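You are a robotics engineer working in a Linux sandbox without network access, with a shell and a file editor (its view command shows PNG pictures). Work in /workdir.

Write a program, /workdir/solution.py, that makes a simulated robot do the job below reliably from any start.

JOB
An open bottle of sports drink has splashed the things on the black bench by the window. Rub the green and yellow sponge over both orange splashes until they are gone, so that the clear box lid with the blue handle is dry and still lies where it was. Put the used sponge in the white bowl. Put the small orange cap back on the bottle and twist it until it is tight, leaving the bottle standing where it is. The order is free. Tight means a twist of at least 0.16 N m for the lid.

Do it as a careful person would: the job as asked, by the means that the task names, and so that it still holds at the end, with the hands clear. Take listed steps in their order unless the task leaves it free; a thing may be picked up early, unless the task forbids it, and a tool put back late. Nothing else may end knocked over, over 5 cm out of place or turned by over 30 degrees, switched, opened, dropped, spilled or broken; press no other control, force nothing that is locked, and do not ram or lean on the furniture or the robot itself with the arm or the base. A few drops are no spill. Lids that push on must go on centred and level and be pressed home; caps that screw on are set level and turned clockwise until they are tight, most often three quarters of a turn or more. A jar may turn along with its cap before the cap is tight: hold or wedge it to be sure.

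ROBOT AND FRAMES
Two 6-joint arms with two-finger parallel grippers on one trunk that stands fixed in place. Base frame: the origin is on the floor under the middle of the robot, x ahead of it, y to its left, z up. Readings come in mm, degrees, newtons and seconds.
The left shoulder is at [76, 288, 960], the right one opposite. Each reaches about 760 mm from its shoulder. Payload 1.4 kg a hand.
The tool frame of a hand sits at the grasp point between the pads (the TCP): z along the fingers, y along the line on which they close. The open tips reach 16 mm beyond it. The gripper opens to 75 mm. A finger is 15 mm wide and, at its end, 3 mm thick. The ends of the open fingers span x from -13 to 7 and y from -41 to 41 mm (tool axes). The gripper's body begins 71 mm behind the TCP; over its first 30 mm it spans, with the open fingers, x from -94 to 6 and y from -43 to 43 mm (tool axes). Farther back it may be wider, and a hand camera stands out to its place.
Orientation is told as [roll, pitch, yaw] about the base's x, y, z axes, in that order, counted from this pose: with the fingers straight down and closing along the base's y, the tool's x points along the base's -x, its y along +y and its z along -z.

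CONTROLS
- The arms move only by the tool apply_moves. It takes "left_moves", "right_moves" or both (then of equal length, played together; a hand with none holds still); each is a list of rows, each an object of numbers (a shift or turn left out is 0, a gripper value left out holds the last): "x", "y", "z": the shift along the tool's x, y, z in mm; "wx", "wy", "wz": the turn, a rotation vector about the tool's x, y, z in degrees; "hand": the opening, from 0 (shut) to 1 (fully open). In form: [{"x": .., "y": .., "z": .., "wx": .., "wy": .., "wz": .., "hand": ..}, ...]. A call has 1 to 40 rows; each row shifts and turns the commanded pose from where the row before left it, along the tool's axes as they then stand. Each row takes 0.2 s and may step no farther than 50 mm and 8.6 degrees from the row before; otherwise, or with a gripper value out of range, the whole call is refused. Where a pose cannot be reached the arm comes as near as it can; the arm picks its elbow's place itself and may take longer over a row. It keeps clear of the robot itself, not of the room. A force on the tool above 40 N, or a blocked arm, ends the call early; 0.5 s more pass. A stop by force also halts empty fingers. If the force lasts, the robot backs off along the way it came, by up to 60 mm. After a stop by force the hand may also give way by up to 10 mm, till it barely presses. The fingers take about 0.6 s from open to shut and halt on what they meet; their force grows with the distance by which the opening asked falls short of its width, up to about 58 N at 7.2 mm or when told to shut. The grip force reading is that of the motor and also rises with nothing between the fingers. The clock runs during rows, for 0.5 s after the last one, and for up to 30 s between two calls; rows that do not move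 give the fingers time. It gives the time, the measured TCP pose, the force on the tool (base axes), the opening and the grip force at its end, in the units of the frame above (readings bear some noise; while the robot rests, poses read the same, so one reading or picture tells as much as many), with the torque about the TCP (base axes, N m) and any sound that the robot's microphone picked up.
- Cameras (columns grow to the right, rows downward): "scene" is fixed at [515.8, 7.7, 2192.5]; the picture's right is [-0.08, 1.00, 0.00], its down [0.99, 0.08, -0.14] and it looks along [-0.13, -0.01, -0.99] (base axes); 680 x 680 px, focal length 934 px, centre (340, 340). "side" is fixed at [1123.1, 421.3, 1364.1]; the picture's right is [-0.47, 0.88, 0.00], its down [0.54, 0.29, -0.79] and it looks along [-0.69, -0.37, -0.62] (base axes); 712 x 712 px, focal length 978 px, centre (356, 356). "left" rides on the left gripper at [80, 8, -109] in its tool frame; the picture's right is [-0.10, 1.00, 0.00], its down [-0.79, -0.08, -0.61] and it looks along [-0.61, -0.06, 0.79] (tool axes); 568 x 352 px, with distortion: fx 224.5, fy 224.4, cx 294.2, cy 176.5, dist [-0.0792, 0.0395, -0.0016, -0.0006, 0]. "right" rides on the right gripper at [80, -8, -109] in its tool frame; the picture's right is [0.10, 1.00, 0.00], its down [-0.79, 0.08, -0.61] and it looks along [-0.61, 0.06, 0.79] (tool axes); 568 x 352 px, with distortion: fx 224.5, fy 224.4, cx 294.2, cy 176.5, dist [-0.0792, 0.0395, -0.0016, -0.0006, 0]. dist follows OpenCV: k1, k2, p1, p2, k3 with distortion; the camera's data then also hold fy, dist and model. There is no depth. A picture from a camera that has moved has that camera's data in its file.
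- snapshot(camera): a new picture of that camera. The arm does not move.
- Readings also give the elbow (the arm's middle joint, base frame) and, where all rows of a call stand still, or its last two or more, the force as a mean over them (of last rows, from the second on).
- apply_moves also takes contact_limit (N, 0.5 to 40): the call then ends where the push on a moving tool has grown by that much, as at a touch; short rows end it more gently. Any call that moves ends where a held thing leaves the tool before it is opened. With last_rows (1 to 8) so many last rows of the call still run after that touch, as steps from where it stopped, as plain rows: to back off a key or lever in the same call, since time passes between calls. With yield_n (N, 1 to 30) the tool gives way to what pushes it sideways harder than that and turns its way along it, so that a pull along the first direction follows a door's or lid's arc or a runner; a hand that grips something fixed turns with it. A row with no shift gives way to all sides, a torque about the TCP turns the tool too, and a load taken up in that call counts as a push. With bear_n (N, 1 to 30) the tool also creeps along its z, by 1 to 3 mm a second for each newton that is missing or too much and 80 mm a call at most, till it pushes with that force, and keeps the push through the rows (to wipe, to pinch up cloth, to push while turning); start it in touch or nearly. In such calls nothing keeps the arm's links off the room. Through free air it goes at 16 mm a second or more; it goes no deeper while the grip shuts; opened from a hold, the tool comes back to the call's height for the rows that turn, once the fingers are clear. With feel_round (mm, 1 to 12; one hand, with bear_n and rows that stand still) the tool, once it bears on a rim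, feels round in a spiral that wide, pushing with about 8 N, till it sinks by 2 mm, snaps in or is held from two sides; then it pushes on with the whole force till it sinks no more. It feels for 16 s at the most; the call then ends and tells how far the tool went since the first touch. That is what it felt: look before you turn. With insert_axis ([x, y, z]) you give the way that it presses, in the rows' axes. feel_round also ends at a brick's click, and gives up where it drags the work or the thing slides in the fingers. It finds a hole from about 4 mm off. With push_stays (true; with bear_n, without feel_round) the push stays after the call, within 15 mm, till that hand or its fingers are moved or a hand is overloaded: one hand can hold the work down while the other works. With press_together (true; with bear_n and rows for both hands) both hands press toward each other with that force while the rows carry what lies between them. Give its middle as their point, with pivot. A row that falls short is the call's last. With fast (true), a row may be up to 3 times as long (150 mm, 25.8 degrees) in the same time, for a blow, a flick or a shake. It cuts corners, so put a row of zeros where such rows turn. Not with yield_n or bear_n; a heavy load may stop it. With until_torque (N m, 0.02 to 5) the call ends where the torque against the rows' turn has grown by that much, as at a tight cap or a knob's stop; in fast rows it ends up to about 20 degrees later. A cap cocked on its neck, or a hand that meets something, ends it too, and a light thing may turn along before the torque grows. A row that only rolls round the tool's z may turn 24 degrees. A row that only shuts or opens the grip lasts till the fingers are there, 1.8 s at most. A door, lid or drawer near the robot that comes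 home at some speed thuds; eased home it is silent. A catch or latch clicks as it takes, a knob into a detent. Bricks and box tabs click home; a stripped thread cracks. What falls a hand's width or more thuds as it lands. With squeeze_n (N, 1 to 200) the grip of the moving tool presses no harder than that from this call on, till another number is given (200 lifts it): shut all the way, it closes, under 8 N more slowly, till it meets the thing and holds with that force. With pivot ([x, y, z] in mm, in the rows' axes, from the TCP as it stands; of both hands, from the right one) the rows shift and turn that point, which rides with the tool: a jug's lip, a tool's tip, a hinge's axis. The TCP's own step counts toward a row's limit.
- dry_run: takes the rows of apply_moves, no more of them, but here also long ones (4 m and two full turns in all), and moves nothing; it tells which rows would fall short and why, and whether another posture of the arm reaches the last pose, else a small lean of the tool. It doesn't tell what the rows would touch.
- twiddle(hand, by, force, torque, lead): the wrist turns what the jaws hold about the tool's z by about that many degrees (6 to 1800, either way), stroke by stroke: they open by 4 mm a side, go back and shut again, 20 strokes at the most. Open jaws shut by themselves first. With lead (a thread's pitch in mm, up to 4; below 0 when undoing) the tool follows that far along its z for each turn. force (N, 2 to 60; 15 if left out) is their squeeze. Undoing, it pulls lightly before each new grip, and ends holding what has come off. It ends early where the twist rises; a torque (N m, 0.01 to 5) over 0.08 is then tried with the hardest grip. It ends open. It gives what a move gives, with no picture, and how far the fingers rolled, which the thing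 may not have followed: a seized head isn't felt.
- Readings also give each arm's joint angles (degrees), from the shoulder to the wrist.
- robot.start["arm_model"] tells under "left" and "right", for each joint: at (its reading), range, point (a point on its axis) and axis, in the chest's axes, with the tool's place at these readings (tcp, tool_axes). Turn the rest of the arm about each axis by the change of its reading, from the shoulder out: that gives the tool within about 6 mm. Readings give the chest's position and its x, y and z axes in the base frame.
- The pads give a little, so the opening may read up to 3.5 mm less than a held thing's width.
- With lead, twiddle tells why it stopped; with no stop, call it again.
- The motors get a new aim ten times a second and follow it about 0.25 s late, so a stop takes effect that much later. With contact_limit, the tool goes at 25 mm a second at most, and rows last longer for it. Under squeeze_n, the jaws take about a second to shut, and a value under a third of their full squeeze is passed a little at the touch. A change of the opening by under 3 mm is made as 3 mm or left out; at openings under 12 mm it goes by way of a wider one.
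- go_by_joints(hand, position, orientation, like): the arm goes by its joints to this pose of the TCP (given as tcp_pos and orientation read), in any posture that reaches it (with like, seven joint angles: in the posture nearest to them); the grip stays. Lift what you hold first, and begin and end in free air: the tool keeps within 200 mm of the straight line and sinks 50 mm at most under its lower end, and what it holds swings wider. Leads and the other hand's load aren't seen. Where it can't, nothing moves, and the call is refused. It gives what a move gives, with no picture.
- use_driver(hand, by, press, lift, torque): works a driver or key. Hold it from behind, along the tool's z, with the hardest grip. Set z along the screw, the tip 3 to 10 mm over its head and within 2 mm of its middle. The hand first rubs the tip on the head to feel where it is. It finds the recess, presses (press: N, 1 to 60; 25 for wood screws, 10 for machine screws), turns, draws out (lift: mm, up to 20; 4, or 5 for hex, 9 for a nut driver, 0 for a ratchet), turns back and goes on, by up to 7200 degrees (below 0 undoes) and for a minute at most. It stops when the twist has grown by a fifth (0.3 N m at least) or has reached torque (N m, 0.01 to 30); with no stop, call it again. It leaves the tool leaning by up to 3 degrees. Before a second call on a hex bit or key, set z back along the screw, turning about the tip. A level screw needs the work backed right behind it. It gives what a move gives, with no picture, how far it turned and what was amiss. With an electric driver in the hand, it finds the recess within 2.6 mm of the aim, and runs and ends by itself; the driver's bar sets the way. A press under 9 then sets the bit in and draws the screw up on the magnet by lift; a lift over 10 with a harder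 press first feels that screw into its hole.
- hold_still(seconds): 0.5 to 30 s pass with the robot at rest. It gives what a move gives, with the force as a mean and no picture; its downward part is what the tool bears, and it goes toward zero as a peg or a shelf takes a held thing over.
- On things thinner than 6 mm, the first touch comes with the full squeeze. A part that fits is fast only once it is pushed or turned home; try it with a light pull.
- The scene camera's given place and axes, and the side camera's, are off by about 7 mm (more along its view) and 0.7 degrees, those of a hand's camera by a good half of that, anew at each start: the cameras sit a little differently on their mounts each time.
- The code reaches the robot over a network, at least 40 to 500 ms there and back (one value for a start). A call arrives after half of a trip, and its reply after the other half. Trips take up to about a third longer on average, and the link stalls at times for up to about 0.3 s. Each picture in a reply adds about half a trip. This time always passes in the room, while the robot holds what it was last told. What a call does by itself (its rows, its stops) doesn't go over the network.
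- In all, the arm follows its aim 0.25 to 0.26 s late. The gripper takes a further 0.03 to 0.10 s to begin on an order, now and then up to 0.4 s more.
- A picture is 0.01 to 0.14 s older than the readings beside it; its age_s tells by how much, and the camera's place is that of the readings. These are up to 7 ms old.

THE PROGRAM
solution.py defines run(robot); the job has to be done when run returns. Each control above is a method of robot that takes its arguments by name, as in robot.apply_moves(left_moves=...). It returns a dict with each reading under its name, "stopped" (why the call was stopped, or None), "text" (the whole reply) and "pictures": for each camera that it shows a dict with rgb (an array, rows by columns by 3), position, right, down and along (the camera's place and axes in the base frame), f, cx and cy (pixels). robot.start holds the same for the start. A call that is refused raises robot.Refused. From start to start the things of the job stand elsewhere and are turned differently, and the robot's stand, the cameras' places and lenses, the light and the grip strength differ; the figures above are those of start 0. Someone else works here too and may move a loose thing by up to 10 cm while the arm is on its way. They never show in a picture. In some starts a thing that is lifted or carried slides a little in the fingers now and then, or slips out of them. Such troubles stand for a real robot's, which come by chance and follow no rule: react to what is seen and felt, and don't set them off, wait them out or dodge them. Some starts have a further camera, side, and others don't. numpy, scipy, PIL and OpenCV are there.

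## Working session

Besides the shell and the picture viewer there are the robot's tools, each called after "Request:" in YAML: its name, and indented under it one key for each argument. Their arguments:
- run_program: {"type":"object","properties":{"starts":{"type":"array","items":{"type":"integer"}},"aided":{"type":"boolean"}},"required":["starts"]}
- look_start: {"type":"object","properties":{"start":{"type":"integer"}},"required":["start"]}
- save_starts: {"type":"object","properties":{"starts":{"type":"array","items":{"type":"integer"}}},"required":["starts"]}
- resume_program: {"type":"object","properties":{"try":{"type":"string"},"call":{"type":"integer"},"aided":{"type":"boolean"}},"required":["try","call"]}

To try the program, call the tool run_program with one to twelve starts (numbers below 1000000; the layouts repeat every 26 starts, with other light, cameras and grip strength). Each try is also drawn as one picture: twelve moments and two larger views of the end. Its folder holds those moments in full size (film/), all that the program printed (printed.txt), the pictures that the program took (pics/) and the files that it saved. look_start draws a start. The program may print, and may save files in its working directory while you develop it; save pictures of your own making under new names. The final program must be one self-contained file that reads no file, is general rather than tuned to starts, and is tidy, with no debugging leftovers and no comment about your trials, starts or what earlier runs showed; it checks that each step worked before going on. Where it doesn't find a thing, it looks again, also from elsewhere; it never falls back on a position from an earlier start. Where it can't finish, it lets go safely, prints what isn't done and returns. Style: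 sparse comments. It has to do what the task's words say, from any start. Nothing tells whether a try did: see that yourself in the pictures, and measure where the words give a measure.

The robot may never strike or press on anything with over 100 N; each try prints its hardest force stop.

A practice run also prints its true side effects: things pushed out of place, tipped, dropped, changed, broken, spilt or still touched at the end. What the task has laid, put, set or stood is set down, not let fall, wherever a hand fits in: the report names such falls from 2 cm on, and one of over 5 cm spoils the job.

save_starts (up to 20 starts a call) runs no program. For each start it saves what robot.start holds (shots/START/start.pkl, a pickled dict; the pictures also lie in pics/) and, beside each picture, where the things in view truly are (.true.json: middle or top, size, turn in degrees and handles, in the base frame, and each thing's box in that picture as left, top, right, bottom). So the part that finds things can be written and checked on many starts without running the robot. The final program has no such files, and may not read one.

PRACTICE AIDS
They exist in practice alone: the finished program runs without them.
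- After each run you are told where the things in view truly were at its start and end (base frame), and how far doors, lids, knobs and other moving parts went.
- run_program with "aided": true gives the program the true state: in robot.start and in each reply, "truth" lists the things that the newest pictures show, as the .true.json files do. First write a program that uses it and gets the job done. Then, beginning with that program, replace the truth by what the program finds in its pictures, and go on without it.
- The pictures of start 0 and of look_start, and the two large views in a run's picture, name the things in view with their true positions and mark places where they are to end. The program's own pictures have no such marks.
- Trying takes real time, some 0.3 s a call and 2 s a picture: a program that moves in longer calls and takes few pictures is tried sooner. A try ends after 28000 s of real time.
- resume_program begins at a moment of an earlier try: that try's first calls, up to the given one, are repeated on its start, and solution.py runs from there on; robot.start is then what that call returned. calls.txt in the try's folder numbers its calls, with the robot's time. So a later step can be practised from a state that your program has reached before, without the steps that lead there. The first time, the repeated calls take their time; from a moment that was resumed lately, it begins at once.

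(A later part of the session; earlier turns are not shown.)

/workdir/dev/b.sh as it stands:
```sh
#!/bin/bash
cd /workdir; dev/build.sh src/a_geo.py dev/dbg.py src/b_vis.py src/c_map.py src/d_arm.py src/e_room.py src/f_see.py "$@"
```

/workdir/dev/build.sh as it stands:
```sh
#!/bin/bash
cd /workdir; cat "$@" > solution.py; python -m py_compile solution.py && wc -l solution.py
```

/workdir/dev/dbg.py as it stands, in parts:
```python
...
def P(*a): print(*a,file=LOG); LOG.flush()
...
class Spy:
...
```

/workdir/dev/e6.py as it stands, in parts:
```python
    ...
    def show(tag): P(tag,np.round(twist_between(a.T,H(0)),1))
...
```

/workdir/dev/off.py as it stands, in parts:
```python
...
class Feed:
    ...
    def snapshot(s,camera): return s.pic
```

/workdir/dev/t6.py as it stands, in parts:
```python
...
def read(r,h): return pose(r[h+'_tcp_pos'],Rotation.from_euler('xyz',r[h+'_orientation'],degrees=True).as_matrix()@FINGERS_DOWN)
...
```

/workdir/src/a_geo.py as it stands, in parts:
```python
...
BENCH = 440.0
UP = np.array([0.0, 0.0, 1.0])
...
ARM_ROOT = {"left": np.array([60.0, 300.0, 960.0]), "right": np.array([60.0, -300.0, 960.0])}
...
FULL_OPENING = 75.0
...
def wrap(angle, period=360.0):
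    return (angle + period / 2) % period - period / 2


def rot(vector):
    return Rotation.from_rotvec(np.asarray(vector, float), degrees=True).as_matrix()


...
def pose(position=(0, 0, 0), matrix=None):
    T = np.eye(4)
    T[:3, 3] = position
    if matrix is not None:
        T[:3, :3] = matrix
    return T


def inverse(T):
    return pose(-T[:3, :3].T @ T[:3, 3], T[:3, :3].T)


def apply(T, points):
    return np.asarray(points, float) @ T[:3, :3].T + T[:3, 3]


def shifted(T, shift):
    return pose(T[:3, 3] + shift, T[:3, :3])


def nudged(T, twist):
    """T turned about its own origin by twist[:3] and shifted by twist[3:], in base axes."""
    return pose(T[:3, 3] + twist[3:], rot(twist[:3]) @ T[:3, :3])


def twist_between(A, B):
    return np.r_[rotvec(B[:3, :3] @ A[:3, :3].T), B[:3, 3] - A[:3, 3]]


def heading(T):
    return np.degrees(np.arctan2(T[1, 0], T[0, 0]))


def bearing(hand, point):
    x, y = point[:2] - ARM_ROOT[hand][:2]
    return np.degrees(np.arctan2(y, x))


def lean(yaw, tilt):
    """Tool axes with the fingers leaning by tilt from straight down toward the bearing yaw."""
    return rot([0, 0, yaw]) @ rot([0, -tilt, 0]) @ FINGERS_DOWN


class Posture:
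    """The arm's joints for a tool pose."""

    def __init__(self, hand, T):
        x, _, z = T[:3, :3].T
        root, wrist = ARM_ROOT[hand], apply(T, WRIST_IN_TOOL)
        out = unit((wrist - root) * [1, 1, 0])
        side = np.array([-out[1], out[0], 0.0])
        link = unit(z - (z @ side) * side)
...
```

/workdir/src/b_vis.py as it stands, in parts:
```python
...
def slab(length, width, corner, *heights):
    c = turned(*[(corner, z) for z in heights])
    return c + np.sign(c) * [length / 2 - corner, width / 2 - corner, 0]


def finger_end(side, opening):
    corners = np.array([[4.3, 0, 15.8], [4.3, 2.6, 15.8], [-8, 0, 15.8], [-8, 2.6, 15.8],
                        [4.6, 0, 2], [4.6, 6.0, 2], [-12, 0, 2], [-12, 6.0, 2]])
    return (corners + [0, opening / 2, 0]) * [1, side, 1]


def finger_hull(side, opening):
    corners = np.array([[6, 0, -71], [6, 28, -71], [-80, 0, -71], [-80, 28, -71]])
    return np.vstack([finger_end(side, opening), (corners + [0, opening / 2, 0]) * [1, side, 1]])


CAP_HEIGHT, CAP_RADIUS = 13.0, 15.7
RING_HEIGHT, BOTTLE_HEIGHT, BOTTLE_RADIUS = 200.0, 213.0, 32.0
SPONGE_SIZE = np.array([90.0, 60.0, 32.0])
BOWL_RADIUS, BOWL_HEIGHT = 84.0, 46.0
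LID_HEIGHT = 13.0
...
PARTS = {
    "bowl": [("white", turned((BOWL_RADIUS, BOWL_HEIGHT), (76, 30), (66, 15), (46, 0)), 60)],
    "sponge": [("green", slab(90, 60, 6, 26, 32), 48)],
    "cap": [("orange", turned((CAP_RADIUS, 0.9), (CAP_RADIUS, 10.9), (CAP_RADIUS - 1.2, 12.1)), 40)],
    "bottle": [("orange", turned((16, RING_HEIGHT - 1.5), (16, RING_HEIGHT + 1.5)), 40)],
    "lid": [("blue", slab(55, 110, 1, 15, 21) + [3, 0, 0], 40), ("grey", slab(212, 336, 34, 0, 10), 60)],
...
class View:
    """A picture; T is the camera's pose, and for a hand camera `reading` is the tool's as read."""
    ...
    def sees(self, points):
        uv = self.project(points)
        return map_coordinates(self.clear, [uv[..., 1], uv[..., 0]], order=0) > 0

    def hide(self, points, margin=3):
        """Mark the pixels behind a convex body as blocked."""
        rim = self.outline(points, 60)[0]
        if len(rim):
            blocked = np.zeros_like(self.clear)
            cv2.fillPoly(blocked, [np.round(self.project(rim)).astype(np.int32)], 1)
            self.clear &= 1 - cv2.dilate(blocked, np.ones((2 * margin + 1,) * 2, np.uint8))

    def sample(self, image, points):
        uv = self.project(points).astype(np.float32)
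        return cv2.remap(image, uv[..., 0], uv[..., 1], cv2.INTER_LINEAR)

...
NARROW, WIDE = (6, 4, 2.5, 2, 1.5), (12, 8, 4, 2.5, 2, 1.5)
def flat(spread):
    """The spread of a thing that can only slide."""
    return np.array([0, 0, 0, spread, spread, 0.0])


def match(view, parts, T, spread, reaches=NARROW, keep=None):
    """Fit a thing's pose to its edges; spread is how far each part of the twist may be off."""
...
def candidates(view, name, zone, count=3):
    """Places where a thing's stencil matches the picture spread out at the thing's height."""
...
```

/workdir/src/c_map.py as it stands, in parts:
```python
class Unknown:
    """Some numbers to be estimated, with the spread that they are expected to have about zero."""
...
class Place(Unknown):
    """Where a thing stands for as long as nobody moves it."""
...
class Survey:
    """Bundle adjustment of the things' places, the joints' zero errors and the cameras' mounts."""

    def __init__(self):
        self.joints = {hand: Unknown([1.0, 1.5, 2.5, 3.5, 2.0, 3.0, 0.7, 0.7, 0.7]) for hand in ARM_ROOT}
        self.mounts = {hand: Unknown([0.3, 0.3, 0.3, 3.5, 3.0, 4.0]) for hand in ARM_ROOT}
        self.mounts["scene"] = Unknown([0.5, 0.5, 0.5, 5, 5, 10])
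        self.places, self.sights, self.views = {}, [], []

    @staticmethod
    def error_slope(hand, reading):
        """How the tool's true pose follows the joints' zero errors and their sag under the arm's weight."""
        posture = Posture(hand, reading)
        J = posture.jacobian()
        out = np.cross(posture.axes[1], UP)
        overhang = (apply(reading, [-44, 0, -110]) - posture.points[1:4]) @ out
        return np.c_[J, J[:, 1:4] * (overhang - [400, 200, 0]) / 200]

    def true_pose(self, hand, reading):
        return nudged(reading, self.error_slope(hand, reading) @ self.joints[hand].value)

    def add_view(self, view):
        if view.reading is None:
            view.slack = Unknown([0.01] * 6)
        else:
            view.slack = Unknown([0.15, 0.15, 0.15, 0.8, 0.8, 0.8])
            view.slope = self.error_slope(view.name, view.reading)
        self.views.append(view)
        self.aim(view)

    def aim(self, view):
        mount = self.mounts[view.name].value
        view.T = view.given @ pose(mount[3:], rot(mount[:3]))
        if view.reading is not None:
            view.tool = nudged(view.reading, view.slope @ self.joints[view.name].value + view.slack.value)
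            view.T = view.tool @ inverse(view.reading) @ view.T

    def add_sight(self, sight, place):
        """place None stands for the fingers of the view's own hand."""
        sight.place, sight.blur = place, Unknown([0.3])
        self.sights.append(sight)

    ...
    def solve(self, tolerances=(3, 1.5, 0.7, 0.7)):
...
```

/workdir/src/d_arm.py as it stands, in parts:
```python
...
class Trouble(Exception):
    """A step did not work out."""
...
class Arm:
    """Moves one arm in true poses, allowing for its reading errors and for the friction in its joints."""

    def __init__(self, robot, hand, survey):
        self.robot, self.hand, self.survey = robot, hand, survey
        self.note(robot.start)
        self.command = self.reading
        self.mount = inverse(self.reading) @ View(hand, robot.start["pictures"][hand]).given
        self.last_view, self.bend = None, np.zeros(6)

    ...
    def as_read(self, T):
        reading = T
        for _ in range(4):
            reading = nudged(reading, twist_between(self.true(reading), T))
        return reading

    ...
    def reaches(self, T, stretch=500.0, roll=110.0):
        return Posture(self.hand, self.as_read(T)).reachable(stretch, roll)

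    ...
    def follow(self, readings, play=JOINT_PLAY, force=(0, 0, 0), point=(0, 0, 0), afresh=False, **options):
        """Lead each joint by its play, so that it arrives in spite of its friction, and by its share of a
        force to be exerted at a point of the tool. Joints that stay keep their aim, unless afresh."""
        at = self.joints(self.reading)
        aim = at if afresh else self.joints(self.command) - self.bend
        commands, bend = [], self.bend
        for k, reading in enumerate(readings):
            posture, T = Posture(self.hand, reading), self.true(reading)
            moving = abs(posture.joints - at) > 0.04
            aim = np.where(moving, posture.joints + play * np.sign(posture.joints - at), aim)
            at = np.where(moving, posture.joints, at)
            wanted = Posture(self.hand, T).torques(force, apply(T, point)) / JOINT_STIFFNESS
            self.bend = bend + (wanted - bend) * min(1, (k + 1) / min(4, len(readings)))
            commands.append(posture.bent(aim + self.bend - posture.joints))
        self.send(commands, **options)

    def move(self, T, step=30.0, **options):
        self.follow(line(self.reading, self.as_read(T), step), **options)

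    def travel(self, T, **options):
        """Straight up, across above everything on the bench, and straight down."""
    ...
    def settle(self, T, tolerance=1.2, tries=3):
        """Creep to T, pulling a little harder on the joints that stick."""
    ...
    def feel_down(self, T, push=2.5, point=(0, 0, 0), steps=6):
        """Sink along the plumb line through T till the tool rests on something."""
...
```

View /workdir/dev/m0.png

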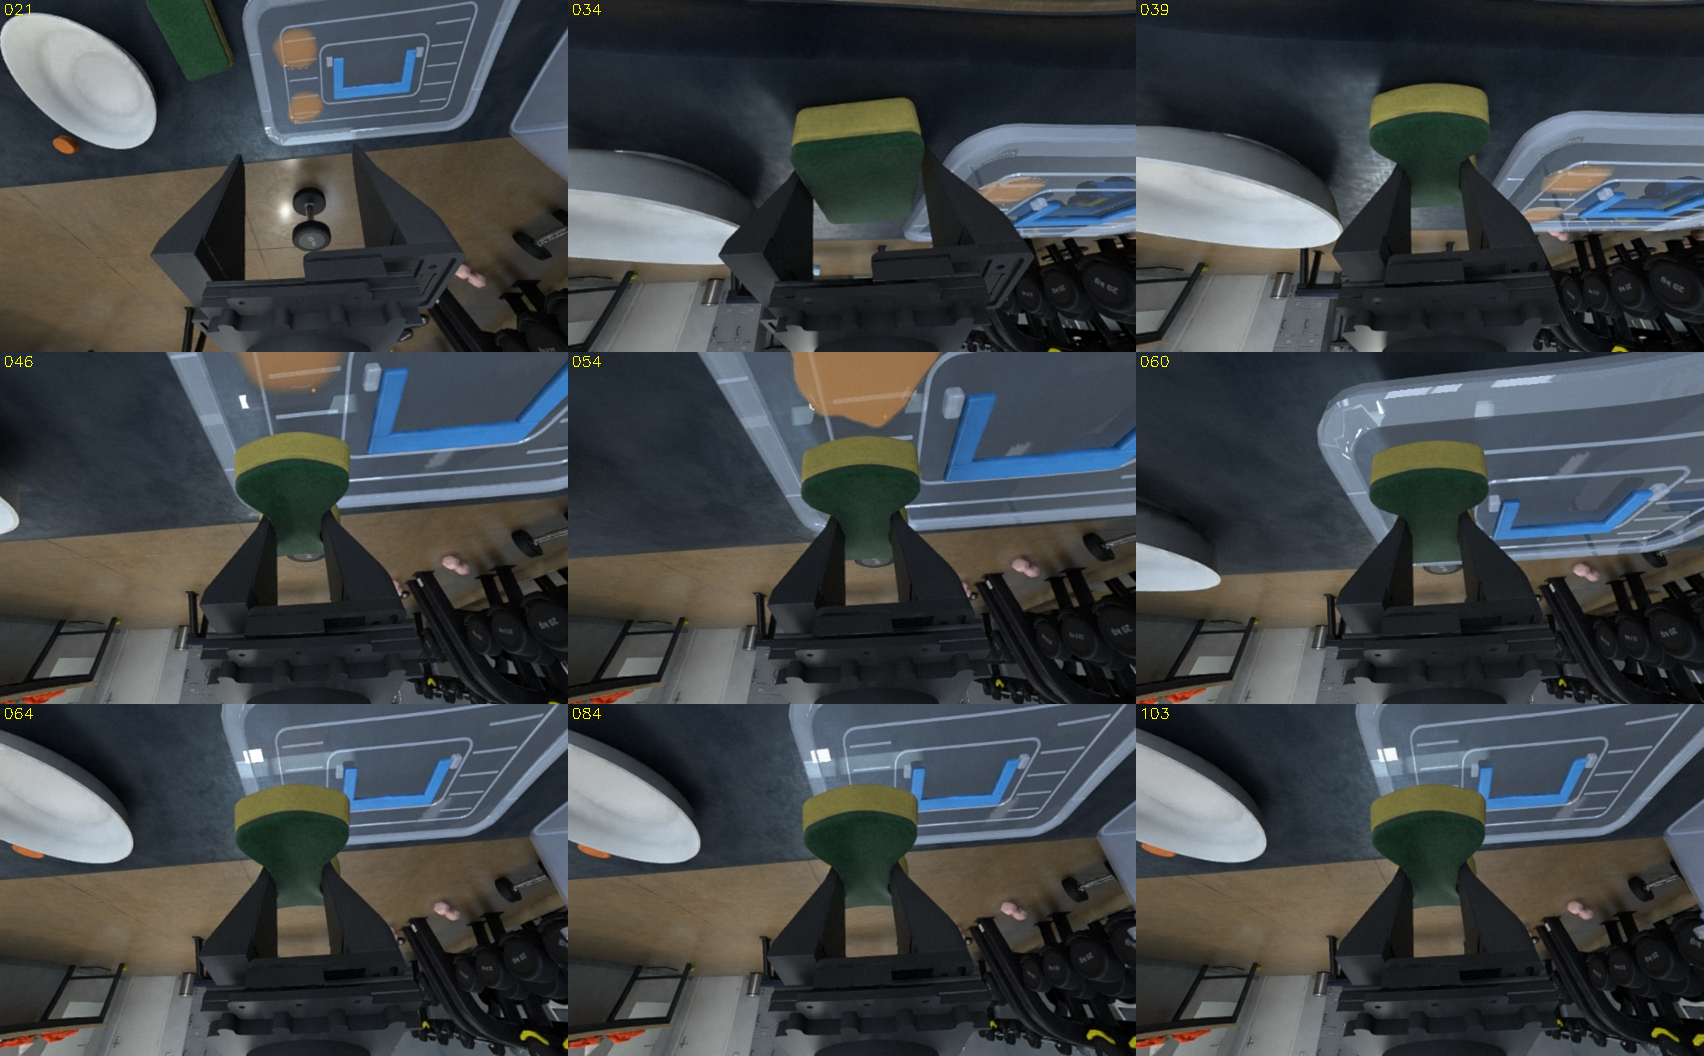

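View /workdir/dev/m1.png

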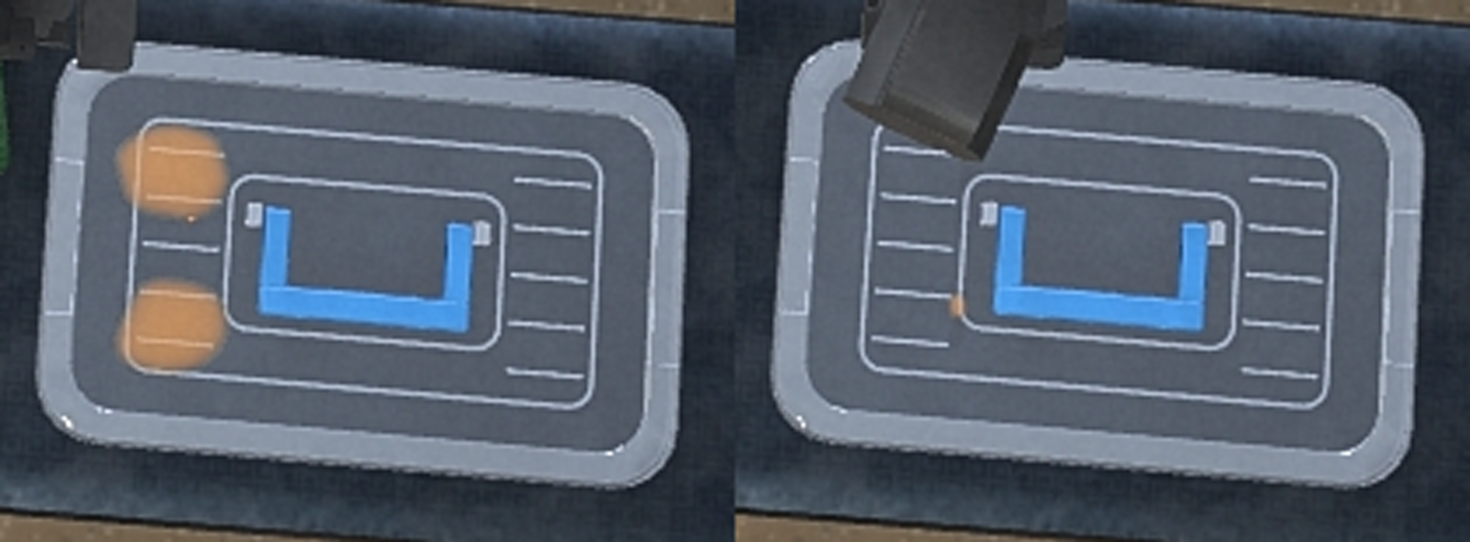

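```bash
cd /workdir; mkdir -p old; cp -r src old/src_v1; 
python - <<'EOF'
import re
s=open('src/c_map.py').read()
s=s.replace('''    """Bundle adjustment of the things' places, the joints' zero errors and the cameras' mounts."""

    def __init__(self):
        self.joints = {hand: Unknown([1.0, 1.5, 2.5, 3.5, 2.0, 3.0, 0.7, 0.7, 0.7]) for hand in ARM_ROOT}
        self.mounts = {hand: Unknown([0.3, 0.3, 0.3, 3.5, 3.0, 4.0]) for hand in ARM_ROOT}
        self.mounts["scene"] = Unknown([0.5, 0.5, 0.5, 5, 5, 10])
        self.places, self.sights, self.views = {}, [], []

    @staticmethod
    def error_slope(hand, reading):
        """How the tool's true pose follows the joints' zero errors and their sag under the arm's weight."""
        posture = Posture(hand, reading)
''','''    """Bundle adjustment of the things' places, one arm's joint errors and the cameras' mounts."""

    def __init__(self, side):
        self.side = side
        self.joints = Unknown([1.0, 1.5, 2.5, 3.5, 2.0, 3.0, 0.7, 0.7, 0.7])
        self.mounts = {side: Unknown([0.3, 0.3, 0.3, 3.5, 3.0, 4.0]), "scene": Unknown([0.5, 0.5, 0.5, 5, 5, 10])}
        self.places, self.sights, self.views = {}, [], []

    def error_slope(self, reading):
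        """How the tool's true pose follows the joints' zero errors and their sag under the arm's weight."""
        posture = Posture(self.side, reading)
''')
s=s.replace('''    def true_pose(self, hand, reading):
        return nudged(reading, self.error_slope(hand, reading) @ self.joints[hand].value)''','''    def true_pose(self, reading):
        return nudged(reading, self.error_slope(reading) @ self.joints.value)''')
s=s.replace('self.error_slope(view.name, view.reading)','self.error_slope(view.reading)').replace('self.joints[view.name]','self.joints')
open('src/c_map.py','w').write(s)

s=open('src/a_geo.py').read()
s=s.replace('def bearing(hand, point):\n    x, y = point[:2] - ARM_ROOT[hand][:2]','def bearing(side, point):\n    x, y = point[:2] - ARM_ROOT[side][:2]')
a,b=s.split('class Posture:')
b=re.sub(r'\bside\b','across',b); b=re.sub(r'\bhand\b','side',b)
open('src/a_geo.py','w').write(a+'class Posture:'+b)

s=open('src/b_vis.py').read()
s=re.sub(r'\bside\b','sign',s)
open('src/b_vis.py','w').write(s)

s=open('src/d_arm.py').read()
s=s.replace('self.hand','self.side').replace('def __init__(self, robot, hand, survey):','def __init__(self, robot, side, survey):').replace('= robot, hand, survey','= robot, side, survey').replace('View(hand, robot.start["pictures"][hand])','View(side, robot.start["pictures"][side])').replace('true_pose(self.side, reading)','true_pose(reading)')
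open('src/d_arm.py','w').write(s)
EOF
cat > src/e_room.py <<'EOF'


def hand_spheres(side, opening):
    """Rows of centre and radius that cover the hand, in the tool frame."""
    spheres = []
    for sign in (-1, 1):
        for share in np.linspace(0, 1, 7):
            z, radius = 13 - 84 * share, 3 + 7 * share
            for x in np.linspace(2 - 6 * share, -6 - 68 * share, 5):
                spheres.append([x, sign * (opening / 2 + radius - 1), z, radius])
    spheres += [[x, y, -88, 18] for x in (-10, -33, -55, -78) for y in (-32, 0, 32)]
    spheres += [[-44, 0, z, 36] for z in (-115, -140, -166)]
    camera = np.array([88, 8 if side == "left" else -8, -119])
    spheres += [[*camera, 22]] + [[*(camera + ([-20, 0, -100] - camera) * share), 10] for share in (0.25, 0.45, 0.65)]
    return np.array(spheres, float)


def arm_spheres(side, T, opening):
    spheres = hand_spheres(side, opening)
    joints = Posture(side, T).points
    links = np.vstack([np.linspace(joints[2], joints[3], 5), joints[3:5]])
    return np.vstack([apply(T, spheres[:, :3]), links]), np.r_[spheres[:, 3], np.full(len(links), 40.0)]


def box_distance(points, half):
    outside = abs(points) - half
    return np.linalg.norm(np.maximum(outside, 0), axis=1) + np.minimum(outside.max(1), 0)


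def distance_to(name, points):
    """Rough distance from points in a thing's frame to the thing."""
    r, z = np.hypot(points[:, 0], points[:, 1]), points[:, 2]
    if name == "bottle":
        width = np.interp(z, [145, 190], [BOTTLE_RADIUS, 17])
        return box_distance(np.c_[r - width + 32, z], [32, BOTTLE_HEIGHT + 3])
    if name == "bowl":
        hollow = np.minimum(z - 3, 0.7 * (z - r + 37))
        return np.maximum(box_distance(np.c_[r, z], [BOWL_RADIUS + 1, BOWL_HEIGHT + 1]), hollow)
    if name == "sponge":
        return box_distance(points, SPONGE_SIZE * [0.5, 0.5, 1])
    if name == "cap":
        return box_distance(np.c_[r, z], [CAP_RADIUS, CAP_HEIGHT])
    return np.minimum(box_distance(points, [106, 168, LID_HEIGHT]), box_distance(points, [32, 68, 22]))


def clearance(side, T, opening, things):
    """The least gap between the arm at T and the things, given as poses by name."""
    centres, radii = arm_spheres(side, T, opening)
    raised = (centres - T[:3, 3]) @ T[:3, 2] < -60
    gap = (centres[raised, 2] - radii[raised]).min() - BENCH
    for name, place in things.items():
        gap = min(gap, (distance_to(name, apply(inverse(place), centres)) - radii).min())
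    return gap


def straddle(thing, yaw, tilt, clear=2.0):
    """The tool pose that has the pads beside a thing's middle and the fingertips just clear of the bench."""
    R = lean(yaw, tilt)
    pad = R @ [-2.5, 0, 10.8]
    return pose(thing[:3, 3] + [-pad[0], -pad[1], clear - (finger_end(1, 0) @ R[2]).min()], R)


def room_above(side, T, opening, things):
    """The least gap for the arm on its way down to T."""
    return min(clearance(side, shifted(T, height * UP), opening, things) for height in (0, 30, 60, 100, 150, 200))
EOF
cat > src/f_see.py <<'EOF'


BENCH_ZONE = (260, 700, -480, 480)
PERIOD = {"sponge": 180.0, "lid": 360.0}
BODY = {"cap": PARTS["cap"][0][1], "sponge": slab(96, 64, 6, -4, 34)}
SQUEEZE = {"cap": 40.0, "sponge": 15.0}
OPENING = {"cap": 55.0, "sponge": FULL_OPENING}
HELD_WIDTH = {"cap": (27, 34), "sponge": (12, 66)}
TIP_HEIGHT = {"cap": 2.0, "sponge": 11.0}

# Place, yaw and tilt for the left hand; the right one's are mirrored.
REST = (330, 330, 850), 0, 0
OUTLOOKS = [((400, 150, 800), 0, -20), ((400, 150, 800), -70, 0), ((400, 150, 800), 50, 0), ((420, 230, 770), 0, 10)]
FURTHER_OUTLOOKS = [((480, 50, 800), 0, -10), ((480, 330, 800), 0, -10), ((380, 0, 780), -30, 0)]


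class Hand:
    """An arm with its camera and its own survey of the bench: finds, picks and sets down things."""

    def __init__(self, robot, side):
        self.robot, self.side, self.survey = robot, side, Survey(side)
        self.arm = Arm(robot, side, self.survey)
        self.held = self.grip = None
        self.ignored = set()

    def where(self, name):
        if name not in self.survey.places:
            raise Trouble(f"the {name} is not to be seen")
        return self.survey.places[name].T

    def things(self, *but):
        return {name: place.T for name, place in self.survey.places.items() if name not in but}

    def go_to(self, position, yaw, tilt, **options):
        sign = 1 if self.side == "left" else -1
        self.arm.travel(pose(np.multiply(position, [1, sign, 1]), lean(yaw * sign, tilt)), **options)

    def picture(self, margin=3, hide_held=True):
        view = self.arm.look()
        for sign in (-1, 1):
            view.hide(apply(view.tool, finger_hull(sign, view.opening)), margin)
        if self.held and hide_held:
            view.hide(apply(view.tool @ self.grip, BODY[self.held]), 2)
        return view

    def measure_fingers(self):
        view = self.arm.look()
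        parts = [("dark", finger_end(sign, view.opening), 40) for sign in (-1, 1)]

        def tips(rim):
            own = apply(inverse(view.tool), rim)
            return (own[:, 2] > 4) & (own[:, 0] > -6)

        sight = match(view, parts, view.tool, np.array([0, 0, 0, 4, 4, 4]), (8, 6, 4, 2.5, 2, 1.5), tips)
        P('fingers', self.side, view.opening, sight.quality, sight.good)
        if sight.quality > 0.6:
            self.survey.add_sight(sight, None)
            self.survey.solve()

    def find(self, view, name, tolerance):
        """The best sight of a thing in the view, and whether it is where it was."""
        place = self.survey.places.get(name)
        if place is not None:
            sight = match(view, PARTS[name], place.T, np.array([1, 1, 3, 3, 3, 3.0]))
            P('    pred', name, round(sight.quality, 2), sight.good, sight.visible, np.round(twist_between(place.T, sight.T), 1))
            if sight.quality > 0.6 and tolerance < 30:
                return sight, True
        best = None
        for score, guess in candidates(view, name, BENCH_ZONE, 2):
            sight = match(view, PARTS[name], guess, np.array([2, 2, 8, 10, 10, 10.0]))
            stayed = place is not None and np.linalg.norm((guess - place.T)[:2, 3]) < tolerance
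            merit = score * sight.quality + 0.15 * stayed
            P('    cand', name, round(score, 2), round(sight.quality, 2), np.round(guess[:2, 3]), stayed)
            if merit > 0.5 and (best is None or merit > best[0]):
                best = merit, sight, stayed
        return best[1:] if best else (None, False)

    def observe(self, view, names=PARTS):
        """Add what the view shows to the survey, and return the names of the things seen."""
        practised = len({s.view for s in self.survey.sights if s.view.name == view.name and s.place}) >= 3
        seen = set()
        for name in [name for name in names if name not in self.ignored and name != self.held]:
            sight, stayed = self.find(view, name, 15 if practised else 80)
            if sight is None:
                continue
            if not stayed:
                P('  NEW PLACE', name, np.round(sight.T[:3, 3]))
                self.survey.places[name] = Place(sight.T)
            turn = heading(sight.T) - heading(self.where(name))
            if name in PERIOD:
                turn -= wrap(turn, PERIOD[name])
            sight.points = sight.points @ rot([0, 0, turn]).T
            self.survey.add_sight(sight, self.survey.places[name])
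            seen.add(name)
        self.survey.solve()
        return seen

    def look(self, *names):
        return self.observe(self.picture(), names or PARTS)

    def look_from_above(self):
        view = View("scene", self.robot.snapshot(camera="scene")["pictures"]["scene"])
        self.survey.add_view(view)
        return self.observe(view)

    def look_around(self, *needed):
        """Look the bench over, and from further places while a needed thing is missing."""
        first = not self.survey.views
        if first:
            self.go_to((430, 250, 830), 0, 25)
            for opening in (FULL_OPENING, 30):
                self.arm.grip(opening)
                self.measure_fingers()
            self.arm.grip(FULL_OPENING)
        seen = set()
        for count, outlook in enumerate(OUTLOOKS + FURTHER_OUTLOOKS):
            if count >= (len(OUTLOOKS) if first else 2) and seen.issuperset(needed):
                break
            self.go_to(*outlook)
            seen |= self.look()
        if first:
            self.look_from_above()
        for name in set(needed) - seen:
            self.survey.places.pop(name, None)

    def approach(self, goal, name, opening=None):
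        """Come down toward goal(the thing's pose) in stages, making sure at each that nothing has been moved."""
        before = dict(self.survey.places)
        for height in (100, 30):
            T = shifted(goal(self.where(name)), height * UP)
            if height > 50:
                self.arm.travel(T, opening=opening)
            else:
                self.arm.move(T)
            self.check_hold()
            seen = self.look(*before)
            if self.survey.places != before or height < 50 and name not in seen:
                raise Trouble("things are not where they were")

    def pick(self, name, yaw, tilt, along=0.0):
        """The fingertips first touch the bench: the camera's height then tells how far off the thing is."""
        def facing(thing):
            turn = yaw + (wrap(heading(thing) - yaw, PERIOD[name]) if name in PERIOD else 0)
            return pose(thing[:3, 3], rot([0, 0, turn]))

        def goal(thing, clear=2.0):
            return straddle(facing(thing) @ pose([along, 0, 0]), heading(facing(thing)), tilt, clear)

        arm, clear = self.arm, TIP_HEIGHT[name]
        self.approach(lambda thing: goal(thing, clear), name, OPENING[name])
        thing = self.where(name)
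        arm.move(goal(thing), step=5)
        arm.feel_down(goal(thing))
        view = self.picture()
        bench = apply(view.tool, finger_end(1, 0))[:, 2].min()
        spread = flat(8) + [0, 0, 3 * (name in PERIOD), 0, 0, 0]
        sight = match(view, PARTS[name], shifted(thing, (bench - BENCH) * UP), spread, WIDE)
        P('  pick', round(sight.quality, 2), np.round(twist_between(thing, sight.T), 1))
        if sight.quality < 0.4:
            raise Trouble(f"the {name} is not where it was")
        arm.move(goal(sight.T, clear + 1), step=3)
        arm.settle(goal(sight.T, clear), 1.5)
        before = arm.T
        arm.grip(0, squeeze_n=SQUEEZE[name])
        if name == "cap":
            view = self.picture(1)
            self.grip = inverse(view.tool) @ facing(match(view, PARTS[name], sight.T, spread * 0.4).T)
        else:
            self.grip = inverse(before) @ facing(sight.T)
            self.grip[1, 3] = 0
        P('  grip', np.round((self.grip - inverse(goal(sight.T, clear)) @ sight.T)[:3, 3], 1), arm.opening)
        self.held = name
        del self.survey.places[name]
        arm.move(shifted(arm.T, 20 * UP), step=8)
        self.check_hold()

    def check_hold(self):
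        name = self.held
        if name and not HELD_WIDTH[name][0] < self.arm.opening < HELD_WIDTH[name][1]:
            self.held = None
            raise Trouble(f"the {name} is not in the fingers")

    def set_down(self, spot):
        """From just above the spot, lower the held thing till it rests, let go and rise."""
        arm, T = self.arm, spot @ inverse(self.grip)
        self.check_hold()
        arm.move(shifted(T, 4 * UP), step=5)
        arm.feel_down(T, point=self.grip[:3, 3], steps=14)
        name, self.held = self.held, None
        arm.follow([arm.reading] * 2, afresh=True)
        arm.grip(OPENING[name])
        arm.move(shifted(arm.T, 45 * UP), step=8)

    def put_on_bench(self, spot):
        self.arm.travel(shifted(spot, 25 * UP) @ inverse(self.grip))
        self.set_down(spot)
EOF
cat > src/h_wipe.py <<'EOF'


LID_GRID = np.stack(np.meshgrid(np.arange(-94.0, 95, 2), np.arange(-156.0, 157, 2), [LID_HEIGHT]), -1)[:, :, 0]
STROKE, OVERLAP, PAST_HANDLE = 55.0, 6.0, 100.0
RUB = np.array([-2.0, 0.0, -4.0])


def splashes(view, lid):
    """Which points of the lid's grid show orange, and which are in view."""
    points = apply(lid, LID_GRID)
    seen = cv2.erode(view.sees(points).astype(np.uint8), np.ones((3, 3), np.uint8)) > 0
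    if not seen.any():
        return seen, seen
    tone = view.sample((view.colour["orange"] - view.colour["blue"]) / (view.colour["grey"] + 30), points)
    tone = cv2.GaussianBlur(tone - np.median(tone[seen]), (0, 0), 0.8)
    P('   tone', np.round(np.percentile(tone[seen], [90, 99, 99.9, 100]), 2), seen.mean().round(2))
    return seen & (tone > 0.3), seen


def lanes_over(wet):
    """Where along the lid the sponge has to cross it to cover the wet points and miss the handle."""
    lanes = []
    for sign in (-1, 1):
        y = sign * LID_GRID[wet][:, 1]
        y, half = y[y > 0], SPONGE_SIZE[1] / 2 - OVERLAP
        if len(y):
            ends = sorted([y.min() + half, y.max() - half])
            ends = ends if np.ptp(y) > 2 * half else [np.mean(ends)]
            lanes += [sign * max(end, PAST_HANDLE) for end in ends]
    return lanes


class Wiper:
    """Wipes the lid with the left hand and brings the sponge to the bowl, if need be by way of the right hand."""

    def __init__(self, left, right):
        self.left, self.right = left, right
        self.hand, self.wet, self.dry, self.released = left, None, False, False

    @staticmethod
    def grasps(hand, sponge, things):
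        """Ways to take the sponge, the best first: yaw, tilt, place along it, and its pose in the tool."""
        options = []
        for yaw in heading(sponge) + np.array([0, 180]):
            frame = pose(sponge[:3, 3], rot([0, 0, yaw]))
            for tilt in range(0, 46, 5):
                for along in (0, -12):
                    T = straddle(frame @ pose([along, 0, 0]), yaw, tilt)
                    if hand.arm.reaches(T, 505):
                        gap = room_above(hand.side, T, FULL_OPENING, things)
                        grip = inverse(shifted(T, (TIP_HEIGHT["sponge"] - 2) * UP)) @ frame
                        if gap > 2:
                            options.append((min(gap, 15) - 0.3 * abs(tilt - 15) + 0.3 * along, yaw, tilt, along, grip))
        return [option[1:] for option in sorted(options, key=lambda option: -option[0])]

    @staticmethod
    def into_bowl(hand, grip):
        """The sponge's pose in the bowl's frame that the arm reaches best, or None."""
        bowl, things = hand.where("bowl"), hand.things("sponge")
        toward = bearing(hand.side, bowl[:3, 3])
        for short in (0, 6, 12):
            for swing in sorted(range(-90, 91, 15), key=abs):
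                spot = pose(bowl[:3, 3], rot([0, 0, toward])) @ pose([-short, 0, 6 + short / 2], rot([0, 0, swing]))
                T = spot @ inverse(grip)
                if hand.arm.reaches(T, 505) and room_above(hand.side, T, FULL_OPENING, things) > 2:
                    return inverse(bowl) @ spot

    def on_lid(self, x, y, height=0.0):
        """The sponge's pose across the lid, x counted away from the robot."""
        lid = self.left.where("lid")
        across = rot([0, 0, wrap(heading(lid), 180)])
        return pose(apply(lid, [0, y, LID_HEIGHT + height]) + across @ [x, 0, 0], across)

    def can_wipe(self, grip):
        return all(self.left.arm.reaches(self.on_lid(x, y) @ inverse(grip))
                   for x in (-STROKE, STROKE - 10) for y in lanes_over(self.wet))

    def inspect(self):
        """The lid's wet points from two sides; those that were wet and are hidden still count."""
        hand, wet, seen = self.left, False, False
        for shift, yaw in (((40, 10, 190), -15), ((40, -90, 230), 15)):
            hand.arm.travel(pose(hand.where("lid")[:3, 3] + shift, lean(yaw, 0)))
            view = hand.picture(8)
            if not hand.observe(view, ["lid"]):
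                raise Trouble("the lid is not where it was")
            here, in_view = splashes(view, match(view, PARTS["lid"], hand.where("lid"), flat(3)).T)
            wet, seen = wet | here, seen | in_view
        if self.wet is not None:
            wet = wet | self.wet & ~seen
        P('WET', wet.sum(), seen.mean().round(2), (LID_GRID[wet].min(0), LID_GRID[wet].max(0)) if wet.any() else '', lanes_over(wet))
        return wet

    def stroke(self, lane):
        """Draw the sponge across the lid toward the robot; pushed away, the soft arm would dig in."""
        hand, arm = self.left, self.left.arm

        def at(x, height=0.0):
            return self.on_lid(x, lane, height) @ inverse(hand.grip)

        start = next((x for x in np.arange(STROKE, 0, -5) if arm.reaches(at(x), 503)), None)
        if start is None:
            raise Trouble("the lid is out of reach")
        arm.move(at(start, 30))
        if not hand.look("lid"):
            raise Trouble("the lid is not where it was")
        hand.check_hold()
        arm.move(at(start, 4), step=6)
        arm.feel_down(at(start), point=hand.grip[:3, 3], steps=14)
        height = arm.T[2, 3] - at(start)[2, 3]
        arm.follow([arm.as_read(at(x, height)) for x in np.arange(start - 5, -STROKE - 1, -5)],
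                   force=RUB, point=hand.grip[:3, 3])
        P('  stroke', lane, start, round(height, 1), np.round((inverse(self.on_lid(0, lane)) @ arm.T @ hand.grip)[:3, 3], 1))
        arm.move(shifted(arm.T, 35 * UP), step=8)

    def wipe(self):
        """Rub till no orange shows, and then once more for a film too thin to show."""
        first = lanes_over(self.wet)
        self.left.arm.travel(self.on_lid(0, first[0], 60) @ inverse(self.left.grip))
        for count in range(5):
            for lane in lanes_over(self.wet) * 2:
                self.stroke(lane)
            self.wet = self.inspect()
            if not self.wet.any():
                self.dry = True
                return
        raise Trouble("the splashes do not come off")

    def pass_over(self, giver, taker, suits):
        """Set the sponge on the bench between the hands, where the other one has a grasp that suits."""
        things, lid = giver.things("sponge"), giver.where("lid")[:3, 3]
        outline, options = slab(*SPONGE_SIZE[:2], 6, 10)[::4], []
        for x in lid[0] + np.arange(-60, 61, 30):
            for y in np.arange(-150, 151, 25):
                for yaw in (0, -25, 25):
                    spot = pose([x, y, BENCH], rot([0, 0, yaw]))
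                    T = spot @ inverse(giver.grip)
                    gap = min(distance_to(name, apply(inverse(place) @ spot, outline)).min()
                              for name, place in things.items())
                    if gap > 15 and giver.arm.reaches(T) and room_above(giver.side, T, FULL_OPENING, things) > 8:
                        options.append((min(gap, 40) - 0.1 * abs(yaw) - 0.05 * (x + abs(y)), spot))
        for _, spot in sorted(options, key=lambda option: -option[0]):
            if any(suits(grasp[3]) for grasp in self.grasps(taker, spot, things)[:6]):
                P('PASS', spot[:2, 3], heading(spot))
                giver.put_on_bench(spot)
                self.change_to(taker)
                return
        raise Trouble("no room to pass the sponge on")

    def change_to(self, hand):
        self.hand.go_to(*REST)
        self.hand = hand
        hand.look_around("sponge", "bowl")

    def suits(self, hand, grip):
        if hand is self.left and not self.dry:
            return self.can_wipe(grip)
        return not self.dry or self.into_bowl(hand, grip) is not None

    def fetch(self):
        hand = self.hand
        grasps = self.grasps(hand, hand.where("sponge"), hand.things("sponge"))
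        if not grasps:
            self.change_to(self.right if hand is self.left else self.left)
            raise Trouble("no room for the hand at the sponge")
        suited = [grasp for grasp in grasps if self.suits(hand, grasp[3])] or grasps
        best = next((grasp for grasp in suited if self.into_bowl(hand, grasp[3]) is not None), suited[0])
        P('grasp', hand.side, np.round(best[:3]), len(grasps), len(suited))
        hand.pick("sponge", *best[:3])

    def work(self):
        self.hand.look_around("lid", "bowl", *[] if self.hand.held else ["sponge"])
        if self.wet is None:
            self.wet = self.inspect()
            if not self.wet.any():
                self.wet = None
                raise Trouble("the splashes are not to be seen")
        for _ in range(6):
            hand, other = self.hand, self.right if self.hand is self.left else self.left
            if not hand.held:
                self.fetch()
            if not self.dry and hand is self.left and self.can_wipe(hand.grip):
                self.wipe()
            inside = self.into_bowl(hand, hand.grip) if self.dry else None
            if inside is not None:
                hand.approach(lambda bowl: shifted(bowl @ inside, 25 * UP) @ inverse(hand.grip), "bowl")
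                hand.set_down(hand.where("bowl") @ inside)
                return
            taker = other if self.dry else self.left
            self.pass_over(hand, taker, lambda grip: self.suits(taker, grip))
        raise Trouble("the sponge does not get to the bowl")
EOF
cat > dev/e17.py <<'EOF'
def run(robot):
    robot=Spy(robot); l,r=Hand(robot,'left'),Hand(robot,'right'); robot.arms=[l.arm,r.arm]; robot.watch=['sponge','box lid','plastic bowl']
    r.go_to(*REST)
    W=Wiper(l,r)
    for k in range(4):
        try: W.work(); break
        except Trouble as t: P('TROUBLE',t); print('trouble:',t)
    W.hand.arm.travel(shifted(W.hand.arm.T,100*UP)); W.hand.picture(); W.hand.go_to(*REST); robot.snapshot(camera='scene')
EOF
dev/b.sh src/h_wipe.py dev/e17.py
```

```text
1120 solution.py
```

Request:
run_program:
  starts: [0,18,20,42]
  aided: true

```text
start 0: the program ran to its end; ended at 1266 s after 620 calls; force stops 0; side effects: sponge is still touched; picture: runs/026_start0/film.png
truly, at the start (base frame, mm): sponge middle [398.0, 100.0, 456.0]; plastic bowl middle [446.0, -58.0, 463.0], turned 85.0 degrees; orange sports drink bottle middle [400.0, -244.0, 546.0], turned -19.0 degrees; lid middle [530.0, -200.0, 447.0], turned 90.0 degrees
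truly, at the end (base frame, mm): sponge middle [337.0, 330.0, 830.0]; plastic bowl middle [446.0, -58.0, 463.0], turned 85.0 degrees; orange sports drink bottle middle [400.0, -244.0, 546.0], turned -19.0 degrees; bench box carry handle middle [478.0, 329.0, 458.0], turned to -0.0 degrees (shut 0.0, open 92.0); box lid middle [465.0, 329.0, 447.0], turned 89.0 degrees
truly, parts that move: bench box carry handle turns from 0 (shut) to 92 (open) degrees: -0 at the start, -0 to -0 on the way, -0 at the end; bench box left latch turns from 0 (shut) to 150 (open) degrees: 148 at the start, 148 to 148 on the way, 148 at the end
trouble: things are not where they were
trouble: the splashes do not come off
trouble: the splashes do not come off
trouble: the splashes do not come off

start 18: the program ran to its end; ended at 153 s after 77 calls; force stops 0; side effects: none; picture: runs/026_start18/film.png
truly, at the start (base frame, mm): sponge middle [392.0, 75.0, 456.0]; plastic bowl middle [537.0, -63.0, 463.0], turned 87.0 degrees; orange sports drink bottle middle [450.0, -250.0, 546.0], turned 146.0 degrees
truly, at the end (base frame, mm): sponge middle [396.0, 230.0, 500.0]; plastic bowl middle [537.0, -63.0, 463.0], turned 87.0 degrees; orange sports drink bottle middle [450.0, -250.0, 546.0], turned 146.0 degrees; bench box carry handle middle [483.0, 330.0, 458.0], turned to -0.0 degrees (shut 0.0, open 92.0); box lid middle [470.0, 330.0, 447.0], turned 90.0 degrees
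truly, parts that move: bench box carry handle turns from 0 (shut) to 92 (open) degrees: -0 at the start, -0 to -0 on the way, -0 at the end; bench box left latch turns from 0 (shut) to 150 (open) degrees: 148 at the start, 148 to 148 on the way, 148 at the end
trouble: stopped in row 10 (left hand): the held thing left the tool; the commanded pose is now the measured one
trouble: the lid is not where it was
trouble: the lid is not where it was
trouble: the lid is not where it was

start 20: the program crashed; ended at 85 s after 42 calls; force stops 0; side effects: none; picture: runs/026_start20/film.png
truly, at the start (base frame, mm): sponge middle [488.0, 95.0, 456.0]; plastic bowl middle [519.0, -69.0, 463.0], turned -177.0 degrees; orange sports drink bottle middle [493.0, -288.0, 546.0], turned -12.0 degrees
truly, at the end (base frame, mm): sponge middle [488.0, 95.0, 456.0]; plastic bowl middle [519.0, -69.0, 463.0], turned -177.0 degrees; orange sports drink bottle middle [493.0, -288.0, 546.0], turned -12.0 degrees; bench box carry handle middle [533.0, 330.0, 458.0], turned to -0.0 degrees (shut 0.0, open 92.0); box lid middle [520.0, 330.0, 447.0], turned 90.0 degrees; storage box middle [520.0, 650.0, 520.0], turned 180.0 degrees
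truly, parts that move: bench box carry handle turns from 0 (shut) to 92 (open) degrees: -0 at the start, -0 to -0 on the way, -0 at the end; bench box left latch turns from 0 (shut) to 150 (open) degrees: 148 at the start, 148 to 148 on the way, 148 at the end
trouble: left hand out of reach, approached as far as the arm can
trouble: left hand out of reach, approached as far as the arm can
trouble: left hand out of reach, approached as far as the arm can
trouble: left hand out of reach, approached as far as the arm can
Traceback (most recent call last):
  File "solution.py", line 1120, in run
    W.hand.arm.travel(shifted(W.hand.arm.T,100*UP)); W.hand.picture(); W.hand.go_to(*REST); robot.snapshot(camera='scene')
    ~~~~~~~~~~~~~~~~~^^^^^^^^^^^^^^^^^^^^^^^^^^^^^^
  File "solution.py", line 623, in travel
    self.move(top, **options)
    ~~~~~~~~~^^^^^^^^^^^^^^^^
  File "solution.py", line 613, in move
    self.follow(line(self.reading, self.as_read(T), step), **options)
    ~~~~~~~~~~~^^^^^^^^^^^^^^^^^^^^^^^^^^^^^^^^^^^^^^^^^^^^^^^^^^^^^^
  File "solution.py", line 610, in follow
    self.send(commands, **options)
    ~~~~~~~~~^^^^^^^^^^^^^^^^^^^^^
  File "solution.py", line 587, in send
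    raise Trouble(stopped)
<run_path>.Trouble: left hand out of reach, approached as far as the arm can

start 42: the program ran to its end; ended at 154 s after 77 calls; force stops 0; side effects: sponge is still touched; picture: runs/026_start42/film.png
truly, at the start (base frame, mm): sponge middle [395.0, 55.0, 456.0]; plastic bowl middle [435.0, -116.0, 463.0], turned 12.0 degrees; orange sports drink bottle middle [437.0, -364.0, 546.0], turned -129.0 degrees; lid middle [530.0, -250.0, 447.0], turned 90.0 degrees
truly, at the end (base frame, mm): sponge middle [343.0, 326.0, 834.0]; plastic bowl middle [435.0, -116.0, 463.0], turned 12.0 degrees; orange sports drink bottle middle [437.0, -364.0, 546.0], turned -129.0 degrees; bench box carry handle middle [483.0, 280.0, 458.0], turned to -0.0 degrees (shut 0.0, open 92.0); box lid middle [470.0, 280.0, 447.0], turned 90.0 degrees
truly, parts that move: bench box carry handle turns from 0 (shut) to 92 (open) degrees: -0 at the start, -0 to -0 on the way, -0 at the end; bench box right latch turns from 0 (shut) to 150 (open) degrees: 148 at the start, 148 to 148 on the way, 148 at the end; bench box left latch turns from 0 (shut) to 150 (open) degrees: 148 at the start, 148 to 148 on the way, 148 at the end
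trouble: the lid is not where it was
trouble: the lid is not where it was
trouble: the lid is not where it was
trouble: the lid is not where it was
```

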